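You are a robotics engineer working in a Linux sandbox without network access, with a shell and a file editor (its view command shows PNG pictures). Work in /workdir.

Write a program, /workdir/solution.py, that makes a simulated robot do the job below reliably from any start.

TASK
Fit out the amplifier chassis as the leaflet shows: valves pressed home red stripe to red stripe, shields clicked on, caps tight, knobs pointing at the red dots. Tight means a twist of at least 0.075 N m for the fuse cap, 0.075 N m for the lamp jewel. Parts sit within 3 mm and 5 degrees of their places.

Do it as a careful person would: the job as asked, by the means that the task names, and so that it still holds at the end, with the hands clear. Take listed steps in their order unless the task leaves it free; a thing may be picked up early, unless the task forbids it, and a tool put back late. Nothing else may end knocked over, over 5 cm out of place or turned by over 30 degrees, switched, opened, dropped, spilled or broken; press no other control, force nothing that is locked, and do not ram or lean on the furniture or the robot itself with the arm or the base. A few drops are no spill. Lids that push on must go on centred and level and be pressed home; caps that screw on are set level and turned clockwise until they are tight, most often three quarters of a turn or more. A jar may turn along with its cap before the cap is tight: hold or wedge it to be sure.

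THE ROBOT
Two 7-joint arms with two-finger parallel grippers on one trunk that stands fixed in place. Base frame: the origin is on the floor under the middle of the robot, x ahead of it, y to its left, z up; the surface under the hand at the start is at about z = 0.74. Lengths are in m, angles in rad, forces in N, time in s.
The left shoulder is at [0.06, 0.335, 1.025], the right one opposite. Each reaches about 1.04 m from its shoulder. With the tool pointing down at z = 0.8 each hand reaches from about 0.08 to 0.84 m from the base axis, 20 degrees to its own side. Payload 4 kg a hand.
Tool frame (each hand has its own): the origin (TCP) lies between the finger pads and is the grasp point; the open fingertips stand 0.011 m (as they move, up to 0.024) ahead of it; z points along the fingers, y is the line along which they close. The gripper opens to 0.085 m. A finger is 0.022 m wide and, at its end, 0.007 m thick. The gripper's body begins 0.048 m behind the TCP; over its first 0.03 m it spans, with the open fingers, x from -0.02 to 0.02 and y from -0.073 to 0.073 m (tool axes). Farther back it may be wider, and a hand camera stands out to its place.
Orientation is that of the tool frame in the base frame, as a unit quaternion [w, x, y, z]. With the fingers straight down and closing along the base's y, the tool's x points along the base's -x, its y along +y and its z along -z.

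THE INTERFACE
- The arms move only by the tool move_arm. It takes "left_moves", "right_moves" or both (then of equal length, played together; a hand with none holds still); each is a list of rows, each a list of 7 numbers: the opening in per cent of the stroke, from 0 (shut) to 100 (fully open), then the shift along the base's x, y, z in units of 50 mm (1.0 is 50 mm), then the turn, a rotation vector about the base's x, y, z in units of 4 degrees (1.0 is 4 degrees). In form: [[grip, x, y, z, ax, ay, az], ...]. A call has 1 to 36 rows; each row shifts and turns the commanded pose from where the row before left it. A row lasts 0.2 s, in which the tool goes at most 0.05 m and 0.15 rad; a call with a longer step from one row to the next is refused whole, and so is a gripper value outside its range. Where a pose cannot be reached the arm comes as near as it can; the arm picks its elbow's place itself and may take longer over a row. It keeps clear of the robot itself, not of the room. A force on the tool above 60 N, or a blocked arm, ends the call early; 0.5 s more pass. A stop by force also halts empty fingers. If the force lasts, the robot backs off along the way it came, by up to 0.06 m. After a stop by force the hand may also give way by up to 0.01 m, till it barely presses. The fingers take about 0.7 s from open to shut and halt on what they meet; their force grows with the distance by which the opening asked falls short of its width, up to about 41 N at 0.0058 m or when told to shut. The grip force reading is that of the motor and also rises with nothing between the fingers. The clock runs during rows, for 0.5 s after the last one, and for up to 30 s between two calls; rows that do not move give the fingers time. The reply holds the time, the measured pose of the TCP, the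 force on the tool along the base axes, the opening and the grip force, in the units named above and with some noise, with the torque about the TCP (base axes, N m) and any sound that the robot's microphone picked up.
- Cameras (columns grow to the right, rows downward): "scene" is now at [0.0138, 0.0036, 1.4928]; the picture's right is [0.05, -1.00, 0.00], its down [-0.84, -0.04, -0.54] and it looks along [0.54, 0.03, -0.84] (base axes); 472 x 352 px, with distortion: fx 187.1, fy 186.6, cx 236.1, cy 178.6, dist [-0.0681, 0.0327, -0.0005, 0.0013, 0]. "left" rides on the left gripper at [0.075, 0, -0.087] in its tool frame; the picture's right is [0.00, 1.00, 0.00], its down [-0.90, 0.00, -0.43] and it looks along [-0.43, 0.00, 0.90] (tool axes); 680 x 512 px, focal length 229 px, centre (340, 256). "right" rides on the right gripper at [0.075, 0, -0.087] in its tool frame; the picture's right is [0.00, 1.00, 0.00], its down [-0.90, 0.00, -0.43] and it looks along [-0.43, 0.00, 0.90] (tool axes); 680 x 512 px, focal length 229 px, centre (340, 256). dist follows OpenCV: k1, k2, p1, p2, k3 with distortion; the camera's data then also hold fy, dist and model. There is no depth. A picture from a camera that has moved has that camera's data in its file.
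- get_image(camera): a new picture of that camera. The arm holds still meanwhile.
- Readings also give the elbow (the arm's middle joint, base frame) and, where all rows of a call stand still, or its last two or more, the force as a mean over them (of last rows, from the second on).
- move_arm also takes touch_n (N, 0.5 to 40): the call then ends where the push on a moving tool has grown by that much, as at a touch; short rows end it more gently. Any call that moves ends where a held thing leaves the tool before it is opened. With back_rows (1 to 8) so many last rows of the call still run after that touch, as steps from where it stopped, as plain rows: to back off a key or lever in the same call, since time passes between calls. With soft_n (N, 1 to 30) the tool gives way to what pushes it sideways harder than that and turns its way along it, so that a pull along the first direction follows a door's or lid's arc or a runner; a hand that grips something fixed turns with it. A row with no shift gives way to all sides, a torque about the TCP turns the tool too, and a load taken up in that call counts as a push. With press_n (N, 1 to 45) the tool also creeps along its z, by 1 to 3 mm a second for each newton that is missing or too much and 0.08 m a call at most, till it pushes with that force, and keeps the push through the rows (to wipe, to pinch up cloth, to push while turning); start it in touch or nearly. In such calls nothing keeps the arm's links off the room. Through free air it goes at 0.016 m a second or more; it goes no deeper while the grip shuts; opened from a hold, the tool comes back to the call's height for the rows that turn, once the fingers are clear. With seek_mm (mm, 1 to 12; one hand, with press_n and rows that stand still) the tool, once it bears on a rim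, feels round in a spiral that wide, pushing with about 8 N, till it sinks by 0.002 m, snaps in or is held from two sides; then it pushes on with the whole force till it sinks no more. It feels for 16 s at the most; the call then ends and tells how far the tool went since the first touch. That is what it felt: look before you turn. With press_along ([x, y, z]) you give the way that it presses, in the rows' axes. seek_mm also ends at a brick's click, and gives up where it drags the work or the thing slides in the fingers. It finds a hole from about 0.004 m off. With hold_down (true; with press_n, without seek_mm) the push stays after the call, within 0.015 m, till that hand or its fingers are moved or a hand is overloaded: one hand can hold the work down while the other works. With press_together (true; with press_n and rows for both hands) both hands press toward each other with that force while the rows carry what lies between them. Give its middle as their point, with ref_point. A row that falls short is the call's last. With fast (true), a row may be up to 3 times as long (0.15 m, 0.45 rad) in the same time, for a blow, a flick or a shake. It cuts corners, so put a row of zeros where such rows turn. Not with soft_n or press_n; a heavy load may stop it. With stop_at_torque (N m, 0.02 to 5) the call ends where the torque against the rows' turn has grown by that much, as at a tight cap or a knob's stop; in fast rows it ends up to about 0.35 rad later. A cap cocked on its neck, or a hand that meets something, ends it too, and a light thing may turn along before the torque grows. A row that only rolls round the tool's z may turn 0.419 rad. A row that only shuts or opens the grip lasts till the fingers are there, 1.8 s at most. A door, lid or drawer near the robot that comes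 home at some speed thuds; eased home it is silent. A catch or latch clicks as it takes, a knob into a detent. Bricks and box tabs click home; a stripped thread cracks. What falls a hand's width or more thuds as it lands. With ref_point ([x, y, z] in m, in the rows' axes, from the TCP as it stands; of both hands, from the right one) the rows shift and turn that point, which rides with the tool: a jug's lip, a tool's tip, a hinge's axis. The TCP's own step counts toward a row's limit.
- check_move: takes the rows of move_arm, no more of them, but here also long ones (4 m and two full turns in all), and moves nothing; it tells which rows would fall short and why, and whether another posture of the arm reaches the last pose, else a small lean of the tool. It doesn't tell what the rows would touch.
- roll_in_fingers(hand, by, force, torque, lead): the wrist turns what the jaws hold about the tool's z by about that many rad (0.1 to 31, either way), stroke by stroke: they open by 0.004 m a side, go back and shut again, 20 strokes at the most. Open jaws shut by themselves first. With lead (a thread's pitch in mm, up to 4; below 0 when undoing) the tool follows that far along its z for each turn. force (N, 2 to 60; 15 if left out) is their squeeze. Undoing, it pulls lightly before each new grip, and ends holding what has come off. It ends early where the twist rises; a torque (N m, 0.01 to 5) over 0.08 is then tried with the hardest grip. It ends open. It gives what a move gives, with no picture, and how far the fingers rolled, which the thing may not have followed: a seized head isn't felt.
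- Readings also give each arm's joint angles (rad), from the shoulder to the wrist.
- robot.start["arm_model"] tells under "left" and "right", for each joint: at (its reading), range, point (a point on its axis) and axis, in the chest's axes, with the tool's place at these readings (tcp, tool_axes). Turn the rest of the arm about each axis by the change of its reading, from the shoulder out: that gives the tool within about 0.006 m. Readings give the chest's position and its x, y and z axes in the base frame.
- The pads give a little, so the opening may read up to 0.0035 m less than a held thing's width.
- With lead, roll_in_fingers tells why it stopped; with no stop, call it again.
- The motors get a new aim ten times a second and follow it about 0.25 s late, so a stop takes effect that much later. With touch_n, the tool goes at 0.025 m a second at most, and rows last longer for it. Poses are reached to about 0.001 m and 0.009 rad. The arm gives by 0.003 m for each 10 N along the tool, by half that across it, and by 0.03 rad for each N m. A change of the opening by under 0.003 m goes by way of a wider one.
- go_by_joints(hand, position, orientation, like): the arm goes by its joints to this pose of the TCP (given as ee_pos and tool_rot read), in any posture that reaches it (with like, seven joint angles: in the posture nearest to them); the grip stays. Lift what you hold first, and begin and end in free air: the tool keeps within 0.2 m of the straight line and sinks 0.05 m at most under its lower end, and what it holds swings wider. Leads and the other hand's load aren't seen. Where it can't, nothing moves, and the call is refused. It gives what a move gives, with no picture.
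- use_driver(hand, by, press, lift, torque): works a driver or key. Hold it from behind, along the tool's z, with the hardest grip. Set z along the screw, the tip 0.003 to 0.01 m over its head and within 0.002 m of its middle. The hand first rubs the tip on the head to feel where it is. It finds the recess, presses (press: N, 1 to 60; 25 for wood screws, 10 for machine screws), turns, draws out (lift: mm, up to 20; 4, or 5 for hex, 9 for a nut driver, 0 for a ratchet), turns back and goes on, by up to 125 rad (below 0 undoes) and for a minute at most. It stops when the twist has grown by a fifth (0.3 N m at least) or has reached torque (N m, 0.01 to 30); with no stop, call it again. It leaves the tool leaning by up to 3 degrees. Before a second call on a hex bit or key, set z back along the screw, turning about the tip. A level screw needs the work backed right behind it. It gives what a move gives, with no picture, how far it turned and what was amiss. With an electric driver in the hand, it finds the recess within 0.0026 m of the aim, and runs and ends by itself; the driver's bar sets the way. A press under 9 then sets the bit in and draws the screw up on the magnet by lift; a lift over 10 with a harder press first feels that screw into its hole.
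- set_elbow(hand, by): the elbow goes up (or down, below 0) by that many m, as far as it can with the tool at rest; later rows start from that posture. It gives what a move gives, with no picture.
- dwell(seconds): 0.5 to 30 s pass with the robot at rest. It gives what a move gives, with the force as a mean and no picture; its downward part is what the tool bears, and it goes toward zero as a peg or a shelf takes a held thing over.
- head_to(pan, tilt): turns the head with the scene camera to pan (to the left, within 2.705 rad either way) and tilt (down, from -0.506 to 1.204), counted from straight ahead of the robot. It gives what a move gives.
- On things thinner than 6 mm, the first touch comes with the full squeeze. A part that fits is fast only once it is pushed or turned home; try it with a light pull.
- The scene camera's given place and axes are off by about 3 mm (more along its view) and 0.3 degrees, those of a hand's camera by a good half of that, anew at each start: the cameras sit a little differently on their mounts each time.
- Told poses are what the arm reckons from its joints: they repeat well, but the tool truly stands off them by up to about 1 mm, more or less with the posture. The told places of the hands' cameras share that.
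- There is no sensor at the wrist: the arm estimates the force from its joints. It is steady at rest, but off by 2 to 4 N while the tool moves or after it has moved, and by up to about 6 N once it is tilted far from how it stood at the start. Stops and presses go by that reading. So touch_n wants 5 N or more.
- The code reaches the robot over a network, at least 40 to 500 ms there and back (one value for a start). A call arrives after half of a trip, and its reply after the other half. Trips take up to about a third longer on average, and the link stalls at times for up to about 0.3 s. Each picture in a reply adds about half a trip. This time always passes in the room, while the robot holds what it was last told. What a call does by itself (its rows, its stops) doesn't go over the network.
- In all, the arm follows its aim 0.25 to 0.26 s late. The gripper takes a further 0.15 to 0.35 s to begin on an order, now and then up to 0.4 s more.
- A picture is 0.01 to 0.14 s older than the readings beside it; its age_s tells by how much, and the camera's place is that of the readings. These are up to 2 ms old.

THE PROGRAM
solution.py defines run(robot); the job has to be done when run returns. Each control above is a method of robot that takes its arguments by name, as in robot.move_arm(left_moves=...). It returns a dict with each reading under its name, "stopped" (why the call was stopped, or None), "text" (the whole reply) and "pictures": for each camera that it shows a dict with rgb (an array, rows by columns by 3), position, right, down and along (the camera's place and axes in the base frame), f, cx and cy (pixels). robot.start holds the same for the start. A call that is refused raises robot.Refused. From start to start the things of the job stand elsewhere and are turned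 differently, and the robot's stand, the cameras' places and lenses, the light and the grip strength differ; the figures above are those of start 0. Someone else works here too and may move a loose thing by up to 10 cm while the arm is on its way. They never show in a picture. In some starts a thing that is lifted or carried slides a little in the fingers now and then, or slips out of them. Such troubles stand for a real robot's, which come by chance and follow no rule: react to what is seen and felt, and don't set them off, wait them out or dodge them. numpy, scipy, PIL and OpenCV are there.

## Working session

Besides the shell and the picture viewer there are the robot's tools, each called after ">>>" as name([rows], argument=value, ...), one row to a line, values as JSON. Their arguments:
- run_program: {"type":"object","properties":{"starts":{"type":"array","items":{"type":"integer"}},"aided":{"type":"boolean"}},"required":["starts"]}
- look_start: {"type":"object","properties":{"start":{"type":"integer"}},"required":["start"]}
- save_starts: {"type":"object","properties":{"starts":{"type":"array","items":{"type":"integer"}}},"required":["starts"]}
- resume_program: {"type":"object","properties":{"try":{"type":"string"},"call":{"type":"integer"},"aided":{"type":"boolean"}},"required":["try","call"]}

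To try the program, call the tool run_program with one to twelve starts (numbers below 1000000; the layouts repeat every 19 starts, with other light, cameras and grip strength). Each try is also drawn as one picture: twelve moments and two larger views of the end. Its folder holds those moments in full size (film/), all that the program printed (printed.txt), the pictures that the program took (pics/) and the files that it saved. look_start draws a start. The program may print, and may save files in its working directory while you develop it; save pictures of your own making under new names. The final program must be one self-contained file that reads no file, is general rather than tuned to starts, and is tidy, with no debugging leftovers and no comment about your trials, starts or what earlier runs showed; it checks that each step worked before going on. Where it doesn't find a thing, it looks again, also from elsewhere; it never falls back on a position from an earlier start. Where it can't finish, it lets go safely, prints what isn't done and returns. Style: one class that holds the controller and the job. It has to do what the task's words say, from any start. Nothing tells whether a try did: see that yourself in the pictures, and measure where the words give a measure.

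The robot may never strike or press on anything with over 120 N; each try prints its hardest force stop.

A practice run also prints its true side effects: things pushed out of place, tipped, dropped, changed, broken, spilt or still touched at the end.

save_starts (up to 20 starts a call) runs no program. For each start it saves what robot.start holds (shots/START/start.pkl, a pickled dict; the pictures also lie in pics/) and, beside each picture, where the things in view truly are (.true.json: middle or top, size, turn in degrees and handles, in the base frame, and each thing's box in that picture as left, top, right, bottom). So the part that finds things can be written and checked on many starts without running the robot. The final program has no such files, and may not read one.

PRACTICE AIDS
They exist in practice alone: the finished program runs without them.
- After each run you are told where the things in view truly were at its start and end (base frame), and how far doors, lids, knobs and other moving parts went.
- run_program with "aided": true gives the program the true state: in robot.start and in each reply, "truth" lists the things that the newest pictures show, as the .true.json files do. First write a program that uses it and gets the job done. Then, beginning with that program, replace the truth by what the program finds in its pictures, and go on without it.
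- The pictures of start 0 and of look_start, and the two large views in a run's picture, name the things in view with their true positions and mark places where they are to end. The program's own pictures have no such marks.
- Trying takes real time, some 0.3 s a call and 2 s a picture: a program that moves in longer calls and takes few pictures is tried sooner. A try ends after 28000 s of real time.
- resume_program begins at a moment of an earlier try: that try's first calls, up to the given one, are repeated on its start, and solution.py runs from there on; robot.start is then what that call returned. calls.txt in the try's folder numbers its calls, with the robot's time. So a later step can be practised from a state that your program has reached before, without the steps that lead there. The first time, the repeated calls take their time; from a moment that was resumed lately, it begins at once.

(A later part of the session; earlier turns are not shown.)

>>> run_program(starts=[42,31,36,37,83,51,58,67,62])

```text
start 42: the program ran to its end; ended at 1172 s after 777 calls; force stops 0; side effects: none; picture: runs/022_start42/film.png
truly, at the start (base frame, m): fuse middle [0.351, 0.277, 0.76], turned -92.0 degrees; pilot bulb middle [0.353, 0.34, 0.753], turned -61.0 degrees; fuse cap middle [0.455, -0.222, 0.749], turned 98.0 degrees; lamp jewel middle [0.339, -0.328, 0.751], turned 18.0 degrees; small valve middle [0.466, 0.222, 0.782], turned -127.0 degrees; small valve middle [0.448, 0.338, 0.769], turned -35.0 degrees; small valve middle [0.408, 0.224, 0.782], turned -72.0 degrees; valve shield middle [0.562, -0.217, 0.773], turned -88.0 degrees; valve shield middle [0.543, -0.303, 0.773], turned 48.0 degrees; valve shield middle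 [0.513, -0.195, 0.773], turned -114.0 degrees; power valve middle [0.526, 0.272, 0.787], turned -52.0 degrees; power valve middle [0.524, 0.22, 0.787], turned -147.0 degrees; rectifier valve middle [0.468, 0.274, 0.794], turned -67.0 degrees; amplifier knob middle [0.513, -0.25, 0.748], turned 91.0 degrees; amplifier knob middle [0.48, -0.288, 0.748], turned 1.0 degrees; amplifier knob middle [0.293, -0.179, 0.748], turned -179.0 degrees
truly, at the end (base frame, m): fuse cap middle [0.407, -0.122, 0.823], turned 66.0 degrees; lamp jewel middle [0.407, -0.072, 0.818], turned 47.0 degrees; valve shield middle [0.465, 0.08, 0.83], turned 173.0 degrees; valve shield middle [0.465, 0.035, 0.83], turned -162.0 degrees; valve shield middle [0.465, 0.125, 0.83], turned -54.0 degrees; power valve middle [0.466, -0.018, 0.838], turned -89.0 degrees; power valve middle [0.466, -0.069, 0.838], turned -91.0 degrees; rectifier valve middle [0.466, -0.123, 0.845], turned -90.0 degrees; amplifier knob middle [0.407, 0.026, 0.807], turned -91.0 degrees; amplifier knob middle [0.407, -0.02, 0.807], turned -90.0 degrees; amplifier knob middle [0.407, 0.072, 0.807], turned -89.0 degrees; amplifier knob middle [0.407, 0.118, 0.807], turned -90.0 degrees; machine head middle [0.373, -0.628, 0.746], turned -82.0 degrees; tuning button middle [0.327, -0.568, 0.744], turned -75.0 degrees; machine head middle [0.373, -0.699, 0.746], turned -100.0 degrees; tuning button middle [0.326, -0.506, 0.744], turned -90.0 degrees
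all parts are fitted

start 31: the program ran to its end; ended at 1532 s after 884 calls; force stops 0; side effects: none; picture: runs/022_start31/film.png
truly, at the start (base frame, m): pilot bulb middle [0.341, -0.052, 0.753], turned -163.0 degrees; fuse cap middle [0.288, -0.18, 0.749], turned 111.0 degrees; lamp jewel middle [0.474, -0.365, 0.751], turned 151.0 degrees; small valve middle [0.499, 0.072, 0.776], turned 99.0 degrees; small valve middle [0.434, 0.166, 0.782], turned -30.0 degrees; small valve middle [0.399, 0.072, 0.776], turned 42.0 degrees; valve shield middle [0.553, -0.321, 0.773], turned -93.0 degrees; valve shield middle [0.682, -0.366, 0.773], turned -88.0 degrees; valve shield middle [0.507, -0.302, 0.773], turned -96.0 degrees; power valve middle [0.654, 0.185, 0.781], turned -106.0 degrees; power valve middle [0.55, 0.114, 0.787], turned -145.0 degrees; rectifier valve middle [0.492, 0.166, 0.794], turned -65.0 degrees; amplifier knob middle [0.328, -0.295, 0.748], turned -60.0 degrees; amplifier knob middle [0.336, -0.366, 0.748], turned 57.0 degrees; amplifier knob middle [0.332, -0.191, 0.748], turned 140.0 degrees; amplifier knob middle [0.416, -0.356, 0.748], turned -142.0 degrees
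truly, at the end (base frame, m): lamp jewel middle [0.407, -0.172, 0.818], turned -176.0 degrees; valve shield middle [0.465, -0.065, 0.83], turned -74.0 degrees; valve shield middle [0.465, -0.02, 0.83], turned 12.0 degrees; valve shield middle [0.465, 0.025, 0.83], turned -46.0 degrees; power valve middle [0.465, -0.118, 0.838], turned -91.0 degrees; power valve middle [0.465, -0.168, 0.838], turned -91.0 degrees; rectifier valve middle [0.465, -0.222, 0.845], turned -90.0 degrees; amplifier knob middle [0.407, 0.018, 0.807], turned -90.0 degrees; amplifier knob middle [0.407, -0.074, 0.807], turned -91.0 degrees; amplifier knob middle [0.407, -0.028, 0.807], turned -90.0 degrees; amplifier knob middle [0.407, -0.12, 0.807], turned -90.0 degrees; tuning button middle [0.326, -0.606, 0.744], turned -90.0 degrees; tuning button middle [0.327, -0.668, 0.744], turned -75.0 degrees; tuning button middle [0.327, -0.545, 0.744], turned -102.0 degrees; machine head middle [0.373, -0.728, 0.746], turned -82.0 degrees; brass gear middle [0.392, -0.505, 0.744], turned -90.0 degrees
all parts are fitted

start 36: the program ran to its end; ended at 1668 s after 956 calls; force stops 0; side effects: none; picture: runs/022_start36/film.png
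truly, at the start (base frame, m): fuse middle [0.525, 0.266, 0.76], turned -90.0 degrees; pilot bulb middle [0.518, 0.178, 0.753], turned 67.0 degrees; fuse cap middle [0.519, -0.182, 0.749], turned 70.0 degrees; lamp jewel middle [0.715, -0.314, 0.751], turned 96.0 degrees; small valve middle [0.642, 0.214, 0.782], turned -125.0 degrees; small valve middle [0.613, 0.328, 0.769], turned -47.0 degrees; small valve middle [0.55, 0.172, 0.776], turned -170.0 degrees; valve shield middle [0.709, -0.253, 0.773], turned -89.0 degrees; valve shield middle [0.771, -0.306, 0.773], turned 159.0 degrees; valve shield middle [0.698, -0.207, 0.773], turned -103.0 degrees; power valve middle [0.794, 0.253, 0.781], turned -67.0 degrees; power valve middle [0.7, 0.214, 0.787], turned -145.0 degrees; rectifier valve middle [0.642, 0.266, 0.794], turned -65.0 degrees; amplifier knob middle [0.629, -0.212, 0.748], turned -58.0 degrees; amplifier knob middle [0.565, -0.247, 0.748], turned 5.0 degrees; amplifier knob middle [0.614, -0.271, 0.748], turned -80.0 degrees
truly, at the end (base frame, m): fuse cap middle [0.557, -0.122, 0.823], turned 120.0 degrees; lamp jewel middle [0.557, -0.072, 0.818], turned -129.0 degrees; valve shield middle [0.615, 0.035, 0.83], turned -98.0 degrees; valve shield middle [0.615, 0.125, 0.83], turned 49.0 degrees; valve shield middle [0.615, 0.08, 0.83], turned -43.0 degrees; power valve middle [0.615, -0.068, 0.838], turned -91.0 degrees; power valve middle [0.616, -0.018, 0.838], turned -90.0 degrees; rectifier valve middle [0.615, -0.122, 0.845], turned -90.0 degrees; amplifier knob middle [0.557, 0.026, 0.807], turned -90.0 degrees; amplifier knob middle [0.557, 0.118, 0.807], turned -91.0 degrees; amplifier knob middle [0.557, 0.072, 0.807], turned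 -90.0 degrees; tuning button middle [0.477, -0.567, 0.744], turned -75.0 degrees; tuning button middle [0.476, -0.506, 0.744], turned -90.0 degrees; machine head middle [0.523, -0.628, 0.746], turned -82.0 degrees; black power lead middle [0.465, 0.483, 0.743]; machine head middle [0.523, -0.699, 0.746], turned -100.0 degrees
all parts are fitted

start 37: the program ran to its end; ended at 1233 s after 796 calls; force stops 0; side effects: none; picture: runs/022_start37/film.png
truly, at the start (base frame, m): pilot bulb middle [0.55, -0.134, 0.753], turned 70.0 degrees; fuse cap middle [0.51, -0.226, 0.749], turned -95.0 degrees; lamp jewel middle [0.545, -0.166, 0.751], turned -179.0 degrees; small valve middle [0.689, 0.171, 0.782], turned -122.0 degrees; small valve middle [0.628, 0.221, 0.782], turned -27.0 degrees; small valve middle [0.631, 0.169, 0.782], turned -67.0 degrees; valve shield middle [0.834, -0.326, 0.773], turned -177.0 degrees; valve shield middle [0.782, -0.325, 0.773], turned 80.0 degrees; valve shield middle [0.738, -0.271, 0.773], turned 100.0 degrees; power valve middle [0.814, 0.277, 0.781], turned 23.0 degrees; power valve middle [0.747, 0.174, 0.787], turned -142.0 degrees; rectifier valve middle [0.686, 0.223, 0.794], turned -62.0 degrees; amplifier knob middle [0.649, -0.292, 0.748], turned -28.0 degrees; amplifier knob middle [0.729, -0.335, 0.748], turned 89.0 degrees; amplifier knob middle [0.613, -0.243, 0.748], turned -31.0 degrees; amplifier knob middle [0.57, -0.35, 0.748], turned -80.0 degrees
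truly, at the end (base frame, m): fuse cap middle [0.607, -0.172, 0.823], turned -9.0 degrees; lamp jewel middle [0.607, -0.122, 0.818], turned 33.0 degrees; valve shield middle [0.665, 0.03, 0.83], turned -118.0 degrees; valve shield middle [0.665, 0.075, 0.83], turned 59.0 degrees; valve shield middle [0.665, -0.015, 0.83], turned 90.0 degrees; power valve middle [0.665, -0.068, 0.838], turned -90.0 degrees; power valve middle [0.667, -0.118, 0.839], turned -90.0 degrees; rectifier valve middle [0.666, -0.172, 0.845], turned -90.0 degrees; amplifier knob middle [0.607, -0.024, 0.807], turned -90.0 degrees; amplifier knob middle [0.607, 0.068, 0.807], turned -90.0 degrees; amplifier knob middle [0.607, 0.022, 0.807], turned -90.0 degrees; amplifier knob middle [0.607, -0.07, 0.807], turned -90.0 degrees; tuning button middle [0.527, -0.617, 0.744], turned -75.0 degrees; tuning button middle [0.526, -0.556, 0.744], turned -90.0 degrees; tuning button middle [0.527, -0.495, 0.744], turned -102.0 degrees; machine head middle [0.573, -0.678, 0.746], turned -82.0 degrees
all parts are fitted

start 83: the program ran to its end; ended at 1543 s after 919 calls; force stops 0; side effects: none; picture: runs/022_start83/film.png
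truly, at the start (base frame, m): fuse middle [0.34, 0.26, 0.76], turned -92.0 degrees; pilot bulb middle [0.539, 0.338, 0.745], turned 97.0 degrees; fuse cap middle [0.287, -0.153, 0.749], turned 112.0 degrees; lamp jewel middle [0.65, -0.3, 0.751], turned -8.0 degrees; small valve middle [0.455, 0.204, 0.782], turned -127.0 degrees; small valve middle [0.399, 0.258, 0.782], turned -32.0 degrees; small valve middle [0.397, 0.206, 0.782], turned -72.0 degrees; valve shield middle [0.554, -0.205, 0.773], turned -96.0 degrees; valve shield middle [0.525, -0.288, 0.773], turned 108.0 degrees; valve shield middle [0.508, -0.19, 0.773], turned -92.0 degrees; power valve middle [0.665, 0.295, 0.781], turned -53.0 degrees; power valve middle [0.513, 0.202, 0.787], turned -147.0 degrees; rectifier valve middle [0.48, 0.325, 0.757], turned 113.0 degrees; amplifier knob middle [0.325, -0.083, 0.748], turned -67.0 degrees; amplifier knob middle [0.476, -0.254, 0.748], turned -18.0 degrees; amplifier knob middle [0.383, -0.206, 0.748], turned -75.0 degrees
truly, at the end (base frame, m): fuse cap middle [0.407, -0.122, 0.823], turned -1.0 degrees; lamp jewel middle [0.407, -0.072, 0.818], turned 120.0 degrees; valve shield middle [0.465, 0.08, 0.83], turned 75.0 degrees; valve shield middle [0.465, 0.035, 0.83], turned -152.0 degrees; valve shield middle [0.465, 0.125, 0.83], turned 18.0 degrees; power valve middle [0.466, -0.068, 0.838], turned -90.0 degrees; power valve middle [0.465, -0.018, 0.838], turned -90.0 degrees; rectifier valve middle [0.466, -0.122, 0.845], turned -89.0 degrees; amplifier knob middle [0.407, 0.118, 0.807], turned -91.0 degrees; amplifier knob middle [0.407, -0.02, 0.807], turned -90.0 degrees; amplifier knob middle [0.407, 0.026, 0.807], turned -90.0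 degrees; amplifier knob middle [0.407, 0.072, 0.807], turned -90.0 degrees; machine head middle [0.373, -0.628, 0.746], turned -82.0 degrees; tuning button middle [0.327, -0.568, 0.744], turned -75.0 degrees; machine head middle [0.373, -0.699, 0.746], turned -100.0 degrees; tuning button middle [0.326, -0.506, 0.744], turned -90.0 degrees
all parts are fitted

start 51: the program ran to its end; ended at 1544 s after 929 calls; force stops 0; side effects: none; picture: runs/022_start51/film.png
truly, at the start (base frame, m): pilot bulb middle [0.509, 0.311, 0.745], turned 100.0 degrees; fuse cap middle [0.395, -0.149, 0.749], turned -39.0 degrees; lamp jewel middle [0.373, -0.079, 0.751], turned 160.0 degrees; small valve middle [0.497, 0.213, 0.782], turned -124.0 degrees; small valve middle [0.504, 0.339, 0.75], turned -125.0 degrees; small valve middle [0.439, 0.212, 0.782], turned -69.0 degrees; valve shield middle [0.639, -0.246, 0.773], turned -86.0 degrees; valve shield middle [0.572, -0.259, 0.773], turned -43.0 degrees; valve shield middle [0.553, -0.195, 0.773], turned 88.0 degrees; power valve middle [0.685, 0.27, 0.781], turned 99.0 degrees; power valve middle [0.555, 0.215, 0.787], turned -144.0 degrees; rectifier valve middle [0.496, 0.265, 0.794], turned -64.0 degrees; amplifier knob middle [0.399, -0.204, 0.748], turned -99.0 degrees; amplifier knob middle [0.411, -0.253, 0.748], turned -139.0 degrees; amplifier knob middle [0.485, -0.22, 0.748], turned -46.0 degrees; amplifier knob middle [0.352, -0.227, 0.748], turned -163.0 degrees
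truly, at the end (base frame, m): fuse cap middle [0.457, -0.122, 0.823], turned -21.0 degrees; lamp jewel middle [0.457, -0.072, 0.818], turned -65.0 degrees; valve shield middle [0.515, 0.125, 0.83], turned -129.0 degrees; valve shield middle [0.515, 0.08, 0.83], turned -53.0 degrees; valve shield middle [0.515, 0.035, 0.83], turned 39.0 degrees; power valve middle [0.515, -0.019, 0.838], turned -89.0 degrees; power valve middle [0.516, -0.068, 0.838], turned -90.0 degrees; rectifier valve middle [0.515, -0.122, 0.845], turned -90.0 degrees; amplifier knob middle [0.457, 0.026, 0.807], turned -90.0 degrees; amplifier knob middle [0.457, 0.072, 0.807], turned -90.0 degrees; amplifier knob middle [0.457, -0.02, 0.807], turned -89.0 degrees; amplifier knob middle [0.457, 0.118, 0.807], turned -91.0 degrees; tuning button middle [0.377, -0.568, 0.744], turned -75.0 degrees; machine head middle [0.423, -0.628, 0.746], turned -82.0 degrees; machine head middle [0.423, -0.699, 0.746], turned -100.0 degrees; tuning button middle [0.376, -0.506, 0.744], turned -90.0 degrees
all parts are fitted

start 58: the program ran to its end; ended at 1520 s after 944 calls; force stops 0; side effects: none; picture: runs/022_start58/film.png
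truly, at the start (base frame, m): fuse middle [0.413, 0.322, 0.76], turned -96.0 degrees; pilot bulb middle [0.356, 0.273, 0.753], turned 149.0 degrees; fuse cap middle [0.437, -0.18, 0.749], turned 176.0 degrees; lamp jewel middle [0.348, -0.042, 0.751], turned -131.0 degrees; small valve middle [0.524, 0.259, 0.782], turned -131.0 degrees; small valve middle [0.449, 0.412, 0.769], turned 25.0 degrees; small valve middle [0.418, 0.206, 0.75], turned 145.0 degrees; valve shield middle [0.612, -0.19, 0.773], turned 95.0 degrees; valve shield middle [0.664, -0.244, 0.773], turned 19.0 degrees; valve shield middle [0.555, -0.158, 0.773], turned -92.0 degrees; power valve middle [0.658, 0.307, 0.781], turned -53.0 degrees; power valve middle [0.582, 0.253, 0.787], turned -151.0 degrees; rectifier valve middle [0.53, 0.311, 0.794], turned -71.0 degrees; amplifier knob middle [0.401, -0.08, 0.748], turned -18.0 degrees; amplifier knob middle [0.552, -0.259, 0.748], turned -167.0 degrees; amplifier knob middle [0.351, -0.089, 0.748], turned -44.0 degrees
truly, at the end (base frame, m): fuse cap middle [0.457, -0.072, 0.823], turned 50.0 degrees; lamp jewel middle [0.457, -0.022, 0.818], turned -18.0 degrees; valve shield middle [0.515, 0.13, 0.83], turned 145.0 degrees; valve shield middle [0.515, 0.085, 0.83], turned -173.0 degrees; valve shield middle [0.515, 0.175, 0.83], turned -33.0 degrees; power valve middle [0.516, 0.032, 0.838], turned -90.0 degrees; power valve middle [0.515, -0.018, 0.838], turned -91.0 degrees; rectifier valve middle [0.515, -0.072, 0.845], turned -90.0 degrees; amplifier knob middle [0.457, 0.076, 0.807], turned -90.0 degrees; amplifier knob middle [0.457, 0.03, 0.807], turned -91.0 degrees; amplifier knob middle [0.457, 0.168, 0.807], turned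 -90.0 degrees; amplifier knob middle [0.457, 0.122, 0.807], turned -89.0 degrees; machine head middle [0.423, -0.649, 0.746], turned -100.0 degrees; machine head middle [0.423, -0.578, 0.746], turned -82.0 degrees; black power lead middle [0.365, 0.533, 0.743]; tuning button middle [0.377, -0.518, 0.744], turned -75.0 degrees
all parts are fitted

start 67: the program ran to its end; ended at 1424 s after 905 calls; force stops 0; side effects: none; picture: runs/022_start67/film.png
truly, at the start (base frame, m): fuse middle [0.425, 0.266, 0.76], turned -90.0 degrees; pilot bulb middle [0.37, -0.126, 0.753], turned -5.0 degrees; fuse cap middle [0.405, -0.141, 0.749], turned 2.0 degrees; lamp jewel middle [0.344, 0.092, 0.751], turned 53.0 degrees; small valve middle [0.542, 0.214, 0.782], turned -125.0 degrees; small valve middle [0.45, 0.313, 0.769], turned 72.0 degrees; small valve middle [0.411, 0.136, 0.75], turned -4.0 degrees; valve shield middle [0.66, -0.237, 0.773], turned -91.0 degrees; valve shield middle [0.707, -0.26, 0.773], turned -81.0 degrees; valve shield middle [0.583, -0.222, 0.773], turned -103.0 degrees; power valve middle [0.606, 0.324, 0.781], turned 153.0 degrees; power valve middle [0.6, 0.214, 0.787], turned -145.0 degrees; rectifier valve middle [0.542, 0.266, 0.794], turned -65.0 degrees; amplifier knob middle [0.473, -0.23, 0.748], turned -121.0 degrees; amplifier knob middle [0.522, -0.306, 0.748], turned 138.0 degrees; amplifier knob middle [0.426, -0.25, 0.748], turned -118.0 degrees
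truly, at the end (base frame, m): fuse cap middle [0.457, -0.122, 0.823], turned 37.0 degrees; lamp jewel middle [0.457, -0.072, 0.818], turned -62.0 degrees; valve shield middle [0.515, 0.08, 0.83], turned 28.0 degrees; valve shield middle [0.515, 0.125, 0.83], turned -71.0 degrees; valve shield middle [0.515, 0.035, 0.83], turned -113.0 degrees; power valve middle [0.515, -0.068, 0.838], turned -91.0 degrees; power valve middle [0.515, -0.019, 0.838], turned -91.0 degrees; rectifier valve middle [0.515, -0.122, 0.845], turned -89.0 degrees; amplifier knob middle [0.457, 0.072, 0.807], turned -89.0 degrees; amplifier knob middle [0.457, -0.02, 0.807], turned -90.0 degrees; amplifier knob middle [0.457, 0.118, 0.807], turned -89.0 degrees; amplifier knob middle [0.457, 0.026, 0.807], turned -90.0 degrees; tuning button middle [0.377, -0.568, 0.744], turned -75.0 degrees; machine head middle [0.423, -0.628, 0.746], turned -82.0 degrees; machine head middle [0.423, -0.699, 0.746], turned -100.0 degrees; tuning button middle [0.376, -0.506, 0.744], turned -90.0 degrees
all parts are fitted

start 62: the program ran to its end; ended at 1455 s after 878 calls; force stops 0; side effects: none; picture: runs/022_start62/film.png
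truly, at the start (base frame, m): fuse middle [0.391, 0.255, 0.76], turned -88.0 degrees; pilot bulb middle [0.32, 0.058, 0.753], turned 34.0 degrees; fuse cap middle [0.35, -0.116, 0.749], turned -40.0 degrees; lamp jewel middle [0.383, 0.109, 0.751], turned -14.0 degrees; small valve middle [0.509, 0.206, 0.782], turned -123.0 degrees; small valve middle [0.487, 0.352, 0.769], turned 36.0 degrees; small valve middle [0.451, 0.205, 0.782], turned -68.0 degrees; valve shield middle [0.694, -0.253, 0.773], turned 67.0 degrees; valve shield middle [0.627, -0.256, 0.773], turned -70.0 degrees; valve shield middle [0.574, -0.207, 0.773], turned -95.0 degrees; power valve middle [0.649, 0.253, 0.755], turned 82.0 degrees; power valve middle [0.567, 0.208, 0.787], turned -143.0 degrees; rectifier valve middle [0.727, 0.342, 0.757], turned -127.0 degrees; amplifier knob middle [0.507, -0.223, 0.748], turned -75.0 degrees; amplifier knob middle [0.403, -0.294, 0.748], turned 105.0 degrees; amplifier knob middle [0.459, -0.2, 0.748], turned 33.0 degrees
truly, at the end (base frame, m): fuse cap middle [0.457, -0.122, 0.823], turned 178.0 degrees; lamp jewel middle [0.457, -0.072, 0.818], turned -117.0 degrees; small valve middle [0.515, 0.035, 0.83], turned -91.0 degrees; small valve middle [0.515, 0.08, 0.83], turned -91.0 degrees; small valve middle [0.515, 0.125, 0.83], turned -90.0 degrees; valve shield middle [0.515, 0.125, 0.83], turned 57.0 degrees; valve shield middle [0.515, 0.08, 0.83], turned 70.0 degrees; valve shield middle [0.515, 0.035, 0.831], turned -87.0 degrees; power valve middle [0.515, -0.018, 0.838], turned -89.0 degrees; power valve middle [0.516, -0.068, 0.838], turned -90.0 degrees; rectifier valve middle [0.515, -0.122, 0.845], turned -90.0 degrees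; amplifier knob middle [0.457, 0.072, 0.807], turned -89.0 degrees; amplifier knob middle [0.457, 0.026, 0.808], turned -90.0 degrees; amplifier knob middle [0.457, 0.118, 0.807], turned -90.0 degrees; amplifier knob middle [0.457, -0.02, 0.807], turned -91.0 degrees; tuning button middle [0.377, -0.568, 0.744], turned -75.0 degrees
all parts are fitted
```

```bash
cd /workdir; ls; ls runs | tail -20; wc -l src/*.py solution.py; grep -E '!!|SLIP|noway|short |REFUSED|push|missed|Trace' runs/022_*/log.txt | grep -vE 'fitted|  check' | cut -c6-170 | head -60
```

```text
dev
pics
runs
shots
solution.py
src
start0
v
019_start47
020_start32
020_start39
020_start41
020_start43
020_start46
020_start48
020_start49
020_start54
020_start64
021_start64
022_start31
022_start36
022_start37
022_start42
022_start51
022_start58
022_start62
022_start67
022_start83
   117 src/a_head.py
   555 src/b_see.py
   168 src/c_room.py
   366 src/d_plan.py
   920 src/e_job.py
  2221 solution.py
  4347 total
022_start31/log.txt:1394#796 !! knob: the knob is not there
022_start37/log.txt:7#7   noway left [-20  -1  90] [ 0. -0.  0.] -> [-18 -70  90] [0. 0. 0.] route [69.6  0.1]
022_start37/log.txt:7#9   noway left [-20  -1  90] [ 0. -0.  0.] -> [-20  -1  90] [25.  0.  0.] route [ 0.6 25. ]
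022_start37/log.txt:200#173 !! fuse: the fuse seems to have been moved
022_start51/log.txt:186#138 push left [-28 317 -29] [-0.  17.5 68. ] [22.2 -9.   0. ]
022_start58/log.txt:678#402 push left [-56 181 -28] [-17.5   0.  105.2] [-69.5 -18.8   0. ]
022_start58/log.txt:1262#774 !! knob: the knob is not there
022_start62/log.txt:1072#629   missed off [ 0.5 -0.2  0.4] F [1.5, 0.8, 0.0] [-0.2, 0.36, 0.01]
022_start62/log.txt:1076#631 !! rectifier: the fingers missed the rectifier
022_start67/log.txt:663#396 push right [-90 177 -28] [ -0.  -17.5 -43.8] [-49.8 -52.    0. ]
022_start83/log.txt:179#138 push left [ 82 345 -30] [30.   0.   3.8] [  3.2 -47.9   0. ]
```

```bash
cd /workdir; cat src/a_head.py; cat src/e_job.py | sed -n 1,330p
```

```text
"""Fit out the valve amplifier chassis in the order that its leaflet shows."""
import re
from functools import lru_cache
from itertools import product
from types import SimpleNamespace as Record

import cv2
import numpy as np
from scipy.ndimage import maximum_filter
from scipy.optimize import least_squares
from scipy.spatial.transform import Rotation

cv2.setNumThreads(1)

MM = 1e-3
EX, EY, EZ = np.eye(3)
DOWN = np.diag([-1.0, 1.0, -1.0])
SIDE = {'left': 1, 'right': -1}
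OTHER = {'left': 'right', 'right': 'left'}
BENCH_Z = 0.74


# ---------------------------------------------------------------- geometry

def unit(v):
    return v / np.maximum(np.linalg.norm(v, axis=-1, keepdims=True), 1e-9)


def turn(axis, degrees):
    return Rotation.from_rotvec(np.radians(degrees) * unit(np.asarray(axis, float))).as_matrix()


def swing(a, b):
    """The shortest rotation that takes direction a to direction b."""
    return turn(np.cross(a, b), angle(a, b))


def angle(a, b):
    return np.degrees(np.arctan2(np.linalg.norm(np.cross(a, b), axis=-1), np.sum(a * b, -1)))


def wrap(degrees):
    return (degrees + 180) % 360 - 180


def bearing(v):
    return np.degrees(np.arctan2(v[1], v[0]))


def across(axis):
    """Two unit vectors square to the axis and to each other."""
    u = unit(np.cross(EY if abs(axis[2]) > 0.7 else EZ, axis))
    return u, np.cross(axis, u)


def ramp(value, zero, one):
    return np.clip((value - zero) / (one - zero), 0, 1)


def box(name, low, high, origin=(0, 0, 0), axes=np.eye(3)):
    """A box given by two corners (mm) in the frame at origin with these axes."""
    low, high = np.array(low) * MM, np.array(high) * MM
    return Record(name=name, centre=origin + axes @ (low + high) / 2, half=abs(high - low) / 2, axes=axes)


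def corners(b):
    return b.centre + np.array(list(product((-1, 1), repeat=3))) * b.half @ b.axes.T


def placed(thing, pos, axes):
    """A box or a part, given in the frame at pos with these axes, in the frame outside it."""
    fields = dict(vars(thing))
    for name, value in vars(thing).items():
        if name in ('centre', 'top'):
            fields[name] = pos + axes @ value
        elif name in ('axes', 'axis', 'mark') and value is not None:
            fields[name] = axes @ value
    return Record(**fields)


def box_gap(b, points):
    q = abs((points - b.centre) @ b.axes) - b.half
    return np.linalg.norm(np.maximum(q, 0), axis=-1) + np.minimum(q.max(-1), 0)


def plane_grid(centre, axes, rows, columns, step):
    a, b = np.arange(-rows, rows + 1) * step, np.arange(-columns, columns + 1) * step
    return centre + a[:, None, None] * axes[:, 0] + b[None, :, None] * axes[:, 1]


# ---------------------------------------------------------------- the hand

def reach_of_tips(width):
    """How far the fingertips stand ahead of the TCP at this opening."""
    return 0.024 - 0.013 * (max(width - 0.01, 0) / 0.075) ** 2


def hand_boxes(width):
    """The gripper, its camera and the wrist as boxes in the tool frame."""
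    w, tip = width / MM / 2, reach_of_tips(width) / MM
    boxes = [box('palm', (-20, -40, -100), (20, 40, -48)),
             box('camera', (20, -16, -118), (99, 16, -80)),
             box('plug', (-57, -20, -126), (-20, 20, -79)),
             box('bracket', (20, -50, -190), (83, 50, -129)),
             box('neck', (-36, -36, -240), (36, 36, -88)),
             box('wrist', (-50, -50, -370), (50, 50, -240))]
    for s in (-1, 1):
        boxes.append(box('finger', (-11, s * w, tip - 40), (11, s * (w + 8), tip)))
        joint, corner, knuckle = (w + 7.5, tip - 44.5), (w + 25.5, tip - 51), (max(58, w + 25), -72)
        for a, b, depth in ((joint, corner, 13.5), (corner, knuckle, 13.5), (joint, (12.7, -78), 19.5)):
            a, b = np.array([0, s * a[0], a[1]]), np.array([0, s * b[0], b[1]])
            along = unit(b - a)
            axes = np.stack([EX, np.cross(along, EX), along], 1)
            boxes.append(box('link', (-depth, -6.5, -6), (depth, 6.5, np.linalg.norm(b - a) + 6), a * MM, axes))
        boxes.append(box('link', (-13.5, s * 30, -88), (13.5, s * (max(58, w + 25) + 5), -66)))
    return boxes



# ---------------------------------------------------------------- the job

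# The leaflet's steps: kind, places, height of the seated top and length of the way in (mm), pressing force (N).
STEPS = [('bulb', [LAMP_HOLDER], 27, 11, 10),
         ('fuse', [FUSE_HOLDER], 31.5, 18.5, 6),
         ('jewel', [LAMP_HOLDER], 32.5, 16.5, 5),
         ('fuse cap', [FUSE_HOLDER], 35.5, 14, 5),
         ('small valve', NOVAL, 62.5, 7.5, 16),
         ('shield', NOVAL, 67, 62.5, 12),
         ('power valve', OCTAL[:2], 82.5, 14.5, 25),
         ('rectifier', OCTAL[2:], 96.5, 14.5, 25),
         ('knob', SHAFTS, 19, 13.5, 10)]
SILENT = ('fuse', *SCREWED)
VALVES = ('small valve', 'power valve', 'rectifier')
TIGHT = 0.1
LEAST_TURN = 4.5
PARK = np.array([0.36, 0.63, 0.97, 0, 0, 80])
PARK_JOINTS = [-0.8, 0.35, 0, 1.7, 0, 1.1, 1.9]
LEANS = [(0, 0), (25, 0), (-25, 0), (0, 25), (0, -25)]
PUSH_LEANS = np.vstack([0.7 * np.array(LEANS), 1.2 * np.array(LEANS[1:])])
ASIDE = ['insert', 'pass'] * 9
CELL = 0.003
Mishap = RuntimeError


def count_at(places, part):
    return sum(np.linalg.norm(middle_of(part) - place) < 0.008 for place in places)


class ChassisFitter:
    """Controls both arms and does the job. A Mishap ends the current action; the job goes on from what is then known."""

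    def __init__(self, robot):
        self.robot, self.read, self.snapped = robot, robot.start, False
        self.troubles = (Mishap, ValueError, robot.Refused)
        self.mount = {hand: np.zeros(6) for hand in SIDE}
        self.offset = {hand: np.zeros(3) for hand in SIDE}
        self.bench_colour = {hand: np.array([4.9, 0.19, 0.4]) for hand in SIDE}
        self.aim = {hand: stance(*self.pose(hand)) for hand in SIDE}
        self.opening = dict.fromkeys(SIDE, FULL_WIDTH)
        self.held = dict.fromkeys(SIDE)
        self.origin, self.axes, self.leaflet, self.rack = None, None, [320, -320], None
        self.boxes, self.loose, self.sites = [], [], []
        self.floor, self.clutter, self.surveys = None, None, 0
        self.missing, self.doubts, self.misses, self.shunned = [], [], [], []
        self.chance = np.random.default_rng(0)

    # ------------------------------------------------------------ moving

    def pose(self, hand):
        w, x, y, z = self.read[hand + '_tool_rot']
        return np.array(self.read[hand + '_ee_pos']) - self.offset[hand], Rotation.from_quat([x, y, z, w]).as_matrix()

    def width(self, hand):
        return self.read[hand + '_gripper_width']

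    def error(self, hand, goal):
        """How far (m, degrees) the tool stands from the goal."""
        (pos, axes), (wanted, wanted_axes) = self.pose(hand), pose_of(goal)
        return np.linalg.norm(pos - wanted), np.degrees(Rotation.from_matrix(axes @ wanted_axes.T).magnitude())

    def is_at(self, hand, goal, distance, degrees):
        return all(np.less(self.error(hand, goal), (distance, degrees)))

    def rows(self, hand, stances):
        pos, axes = poses_of(np.vstack([self.aim[hand], stances]))
        turns = Rotation.from_matrix(axes[1:] @ axes[:-1].transpose(0, 2, 1)).as_rotvec(degrees=True)
        grip = np.full((len(stances), 1), 100 * min(self.opening[hand] / FULL_WIDTH, 1))
        return np.hstack([grip, np.diff(pos, axis=0) / 0.05, turns / 4]).tolist()

    def take_in(self, hand, reply, free):
        """Note a reply. After a free move the arm's aim is where it was sent; else it is where the tool stands."""
        self.read = reply
        for sound in re.findall(r'\b(snap|pop)\b', reply['text']):
            self.snapped = sound == 'snap'
        measured = stance(*self.pose(hand), self.aim[hand][5])
        share = 0.3 if free and not reply['stopped'] and self.is_at(hand, self.aim[hand], 0.003, 2) else 1
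        self.aim[hand] = self.aim[hand] + share * (measured - self.aim[hand])

    def play(self, hand, stances, **options):
        """Move through the stances. Only a touch or a press that was asked for may end that early."""
        for first in range(0, len(stances), 36):
            chunk = stances[first:first + 36]
            reply = self.robot.move_arm(**{hand + '_moves': self.rows(hand, chunk)}, **options)
            self.aim[hand] = chunk[-1]
            self.take_in(hand, reply, 'press_n' not in options)
            slipped = 'left the tool' in (reply['stopped'] or '')
            self.check_loads(hand if slipped else None)
            if slipped or reply['stopped'] and not options:
                raise Mishap(reply['stopped'])
            if reply['stopped']:
                break

    def check_loads(self, suspect):
        """Notice when a held part is gone, draw back from where it fell, and note that place for a search."""
        for hand, held in self.held.items():
            if held and (hand == suspect or self.width(hand) < held.width - 0.004):
                self.held[hand] = None
                self.set_opening(hand, 0)
                if self.width(hand) < 0.5 * held.width:
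                    self.missing.append(middle_of(placed(held, *self.pose(hand))))
                    if not self.held[OTHER[hand]]:
                        self.slide(hand, self.aim[hand] + 0.04 * UP)
                    #D log('  SLIP at', rel(self.missing[-1]))
                    raise Mishap(f'the {held.kind} slipped out')
                self.held[hand], held.width = held, self.width(hand)

    def slide(self, hand, goal, step=0.02, **options):
        """Go straight to a goal near by."""
        goal = np.append(goal[:5], self.aim[hand][5] + wrap(goal[5] - self.aim[hand][5]))
        self.play(hand, np.vstack([between(self.aim[hand], goal, step, 4), goal]), **options)

    def arrive(self, hand, goal):
        """Go straight to a goal near by, and make up for what the arm falls short."""
        self.slide(hand, goal, 0.01)
        if not self.is_at(hand, goal, 0.0006, 0.6):
            self.aim[hand] = stance(*self.pose(hand), self.aim[hand][5])
            self.slide(hand, goal)
        if not self.is_at(hand, goal, 0.0025, 2):
            self.shunned.append((hand, goal))
            #D log('  short', hand, rel(goal[:3]), goal[3:], np.array(self.error(hand, goal)) * [1000, 1])
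            raise Mishap('the arm fell short')

    def set_opening(self, hand, width):
        if width != self.opening[hand] or width == 0:
            self.opening[hand] = width
            self.play(hand, np.tile(self.aim[hand], (2, 1)))

    def press(self, hand, force, **options):
        self.play(hand, np.tile(self.aim[hand], (6, 1)), press_n=force, press_along=[0, 0, -1], **options)

    def scenery(self, but=None):
        parts = [p for p in self.loose if trust(p) > 0.7 or not self.is_astray(p)]
        parts += [site.part for site in self.sites if site.part]
        return self.boxes + [p for p in parts if not (but and overlap(p, but))]

    def other_hand(self, hand):
        other = OTHER[hand]
        width = open_width(self.held[other].kind) if self.held[other] else self.width(other)
        return [placed(b, *self.pose(other)) for b in hand_boxes(width)]

    def things(self, hand):
        load = self.held[OTHER[hand]]
        return self.scenery() + self.other_hand(hand) + ([placed(load, *self.pose(OTHER[hand]))] if load else [])

    def haze(self):
        """The room that things may take up which have not been seen yet, or have been moved since."""
        boxes = [layer(35 if self.surveys else 108)]
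        for part in self.loose:
            height = (bounds(part)[1][2] - radius_of(part.kind) * abs(part.axis[2]) - BENCH_Z) / MM
            if trust(part) > 0.75 and height > 35:
                boxes.append(box('haze', (-115, -115, 0), (115, 115, height), np.append(part.top[:2], BENCH_Z)))
        return boxes

    def travel(self, hand, goal):
        """Go to a goal round all that is known."""
        held, start = self.held[hand], self.aim[hand]
        spheres = np.vstack([hand_balls(round(self.width(hand), 3))] + ([load_balls(held)] if held else []))
        for end in windings(hand, start, goal):
            way = plan_route(hand, spheres, start, end, self.things(hand), self.haze(), self.origin[0] - 0.14)
            if way is None:
                continue
            legs = [np.vstack([between(a, b, 0.028 if held else 0.045, 7), b])
                    for a, b in zip(way, way[1:]) if abs(a - b).max() > 1e-6]
            stances = np.vstack(legs or [end])
            coarse = stances[::-(len(stances) // 37 + 1)][::-1]
            if 'every row is in reach' in self.robot.check_move(**{hand + '_moves': self.rows(hand, coarse)})['text']:
                self.play(hand, stances)
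                if self.is_at(hand, end, 0.004, 3):
                    return
                break
        self.shunned.append((hand, goal))
        #D log('  noway', hand, rel(start[:3]), start[3:], '->', rel(goal[:3]), goal[3:], 'route' if way is not None else 'no route', np.array(self.error(hand, goal)) * [1000, 1]); keep('noway', goal=goal, hand=hand, **state())
        raise Mishap('no way there')

    def is_wound(self, hand, most):
        """Whether the shoulder's joints have wandered from their usual posture."""
        _, pitch, roll = self.read[hand + '_joint angles'][:3]
        return pitch < -0.2 or abs(roll) > most

    def park(self, hand):
        """Take the hand out of the way, and bring its arm back to the usual posture."""
        goal = PARK * [1, SIDE[hand], 1, 1, 1, SIDE[hand]]
        if not self.is_at(hand, goal, 0.02, 10):
            try:
                self.travel(hand, goal)
            except Mishap:
                self.travel(hand, np.array([min(self.aim[hand][0], self.origin[0]), self.aim[hand][1], PARK[2], *self.aim[hand][3:]]))
        if self.is_wound(hand, 0.7) or not self.is_at(hand, goal, 0.02, 10):
            x, y, z, w = Rotation.from_matrix(pose_of(goal)[1]).as_quat()
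            #D log('  unwind', hand, self.read[hand + '_joint angles'])
            self.take_in(hand, self.robot.go_by_joints(hand=hand, position=list(goal[:3]), orientation=[w, x, y, z],
                                                       like=PARK_JOINTS), False)
            #D log('  unwound', hand, self.read[hand + '_joint angles'])

    def make_room(self, hand):
        """Park the other hand, unless it holds a part out to this one."""
        if not self.held[OTHER[hand]]:
            self.park(OTHER[hand])

    # ------------------------------------------------------------ looking

    def picture(self, camera):
        return self.robot.get_image(camera=camera)['pictures'][camera]

    def snap(self, hand):
        view = make_view(self.picture(hand), self.mount[hand])
        view.pos = view.pos - self.offset[hand]
        hidden = hand_mask(view, *self.pose(hand), self.width(hand))
        develop(view, self.boxes + self.other_hand(hand), hidden, self.bench_colour[hand])
        self.bench_colour[hand] = view.bench_colour
        return view

    def tour(self, hand, stances, take, enough=None):
        """Take a picture at each of the stances that can be reached, till there are enough."""
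        pictures = []
        for goal in stances:
            if len(pictures) == enough:
                break
            try:
                self.travel(hand, goal)
            except Mishap:
                continue
            self.set_opening(hand, FULL_WIDTH)
            pictures.append(take(hand))
        return pictures

    def look_at(self, hand, part, count, leans=LEANS):
        self.make_room(hand)
        targets = part.top - np.outer([0.1, 0.3, 0.7], part.axis) * length_of(part.kind)
        anchor = targets[1] + self.chance.uniform(-0.008, 0.008, 3)
        valve = part if part.kind in VALVES and part.mark is not None else None
        stances = plan_views(hand, targets, [anchor], leans, (0.13, 0.16, 0.2), 0, self.aim[hand],
                             self.things(hand) + [layer(10)], count + 3, valve)
        views = self.tour(hand, stances, self.snap, count)
        if len(views) < 2:
            raise Mishap(f'no view of the {part.kind}')
        return views

    def look_over(self, hand, low, high, count):
        """Pictures of a rectangle of the bench, taken from above all that may stand on it."""
        def grid(step):
            xs, ys = (np.arange(a + self.chance.uniform(0, step / 2), b, step) for a, b in zip(low, high))
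            return np.array([(x, y, BENCH_Z + 0.015) for x in xs for y in ys])

        self.make_room(hand)
        targets = grid(0.04)
        for b in self.boxes:
            if b.name in ('chassis', 'rack'):
                targets[box_gap(b, targets) < 0, 2] += 2 * b.half[2]
        targets = targets[np.all([box_gap(b, targets) > 0.002 for b in self.boxes], 0)]
        stances = plan_views(hand, targets, grid(0.08), LEANS, (0.22, 0.26), BENCH_Z + 0.145, self.aim[hand],
                             self.things(hand), count)
        return self.tour(hand, short_tour(hand, self.aim[hand], stances), self.snap)

    def on_chassis(self, points):
        """Points in the chassis' own frame."""
        return (points - self.origin) @ self.axes

    def is_astray(self, part):
        """Whether a loose part lies on the chassis."""
        return all(abs(self.on_chassis(middle_of(part))[:2]) < (0.087, 0.155))

    def remember(self, views, low, high, count):
        """Bring what is known of a rectangle of the bench up to date."""
        self.clutter[bench_seen(views, self.floor)] = 0
        kinds = [kind for kind in SHAPES if kind == 'thumb nut' or self.open_sites(kind)]
        found = find_parts(views, kinds, self.boxes, [*low, BENCH_Z + 0.003], [*high, BENCH_Z + 0.105], count)
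        unseen = []
        for part in self.loose:
            middle = middle_of(part)
            near = best_views(views, middle, 7) if ((low < middle[:2]) & (middle[:2] < high)).all() else []
            if len(near) < 2:
                unseen.append(part)
                continue
            again = settle(near, part, self.boxes)
            if trust(again) < 0.5:
                if trust(part) > 0.8 and self.open_sites(part.kind):
                    self.missing.append(middle)
                continue
            if np.linalg.norm(middle_of(again) - middle) < 0.003 and angle(again.axis, part.axis) < 10:
                again.score = max(again.score, (again.score + part.score) / 2)
            if trust(again) > 0.75:
                found.append(again)
            else:
                unseen.append(part)
        found = strongest([p for p in found if trust(p) > 0.55 and self.may_be_loose(p)])
        for part in found:
            part.mark, _ = find_mark(best_views(views, part.top, 8), part)
        self.loose = strongest(found + [p for p in unseen if not any(trust(q) > 0.75 and overlap(p, q) for q in found)])

    def may_be_loose(self, part):
        """False for a part in its place, and for the pictures of parts on the leaflet."""
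        x, y, _ = self.on_chassis(middle_of(part)) / MM
        fitted = any(overlap(part, site.part) for site in self.sites if site.part)
        return not fitted and not (x > 60 and abs(y) < 150) and not (x > 135 and self.leaflet[1] < y < self.leaflet[0])

    def furnish(self):
        self.boxes = furniture(self.origin, self.axes, self.leaflet, self.rack)

    def find_chassis(self):
        picture = self.robot.start['pictures']['scene']
        for pan, tilt in ((0, 0.9), (0.3, 1.05), (-0.3, 0.8), (None, None)):
            score, self.origin, yaw = spot_chassis(make_view(picture))
            if score > 0.75:
                self.axes = turn(EZ, yaw)
                return self.furnish()
            if pan is not None:
                for hand in SIDE:
                    self.slide(hand, np.append([0.33, SIDE[hand] * 0.46], self.aim[hand][2:]), 0.04)
                self.robot.head_to(pan=pan, tilt=tilt)
                picture = self.picture('scene')
        raise Mishap('the chassis was not found')

    def calibrate_hand(self, hand):
        """Find the camera's mount, and where this arm takes the chassis to be. The first hand fixes the frame."""
        self.make_room(hand)
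        side, yaw = SIDE[hand], bearing(self.axes[:, 0])
        for x, z in ((-0.02, 0.09), (-0.04, 0.1), (-0.01, 0.12)):
            stances = [np.array([*(self.origin + self.axes @ [x, side * y, z]), side * lean, 0, side * spin])
                       for y, lean, spin in ((0, 0, 0), (-0.07, 0, 0), (0, 25, 0), (0, -25, 0), (0, 0, 180), (0.07, 0, 90))]
            pictures = self.tour(hand, stances, self.picture)
            result = calibrate(pictures, self.origin, yaw) if pictures else None
            if result:
                break
        else:
            raise Mishap('the sockets were not found')
        self.mount[hand], origin, yaw = result
```

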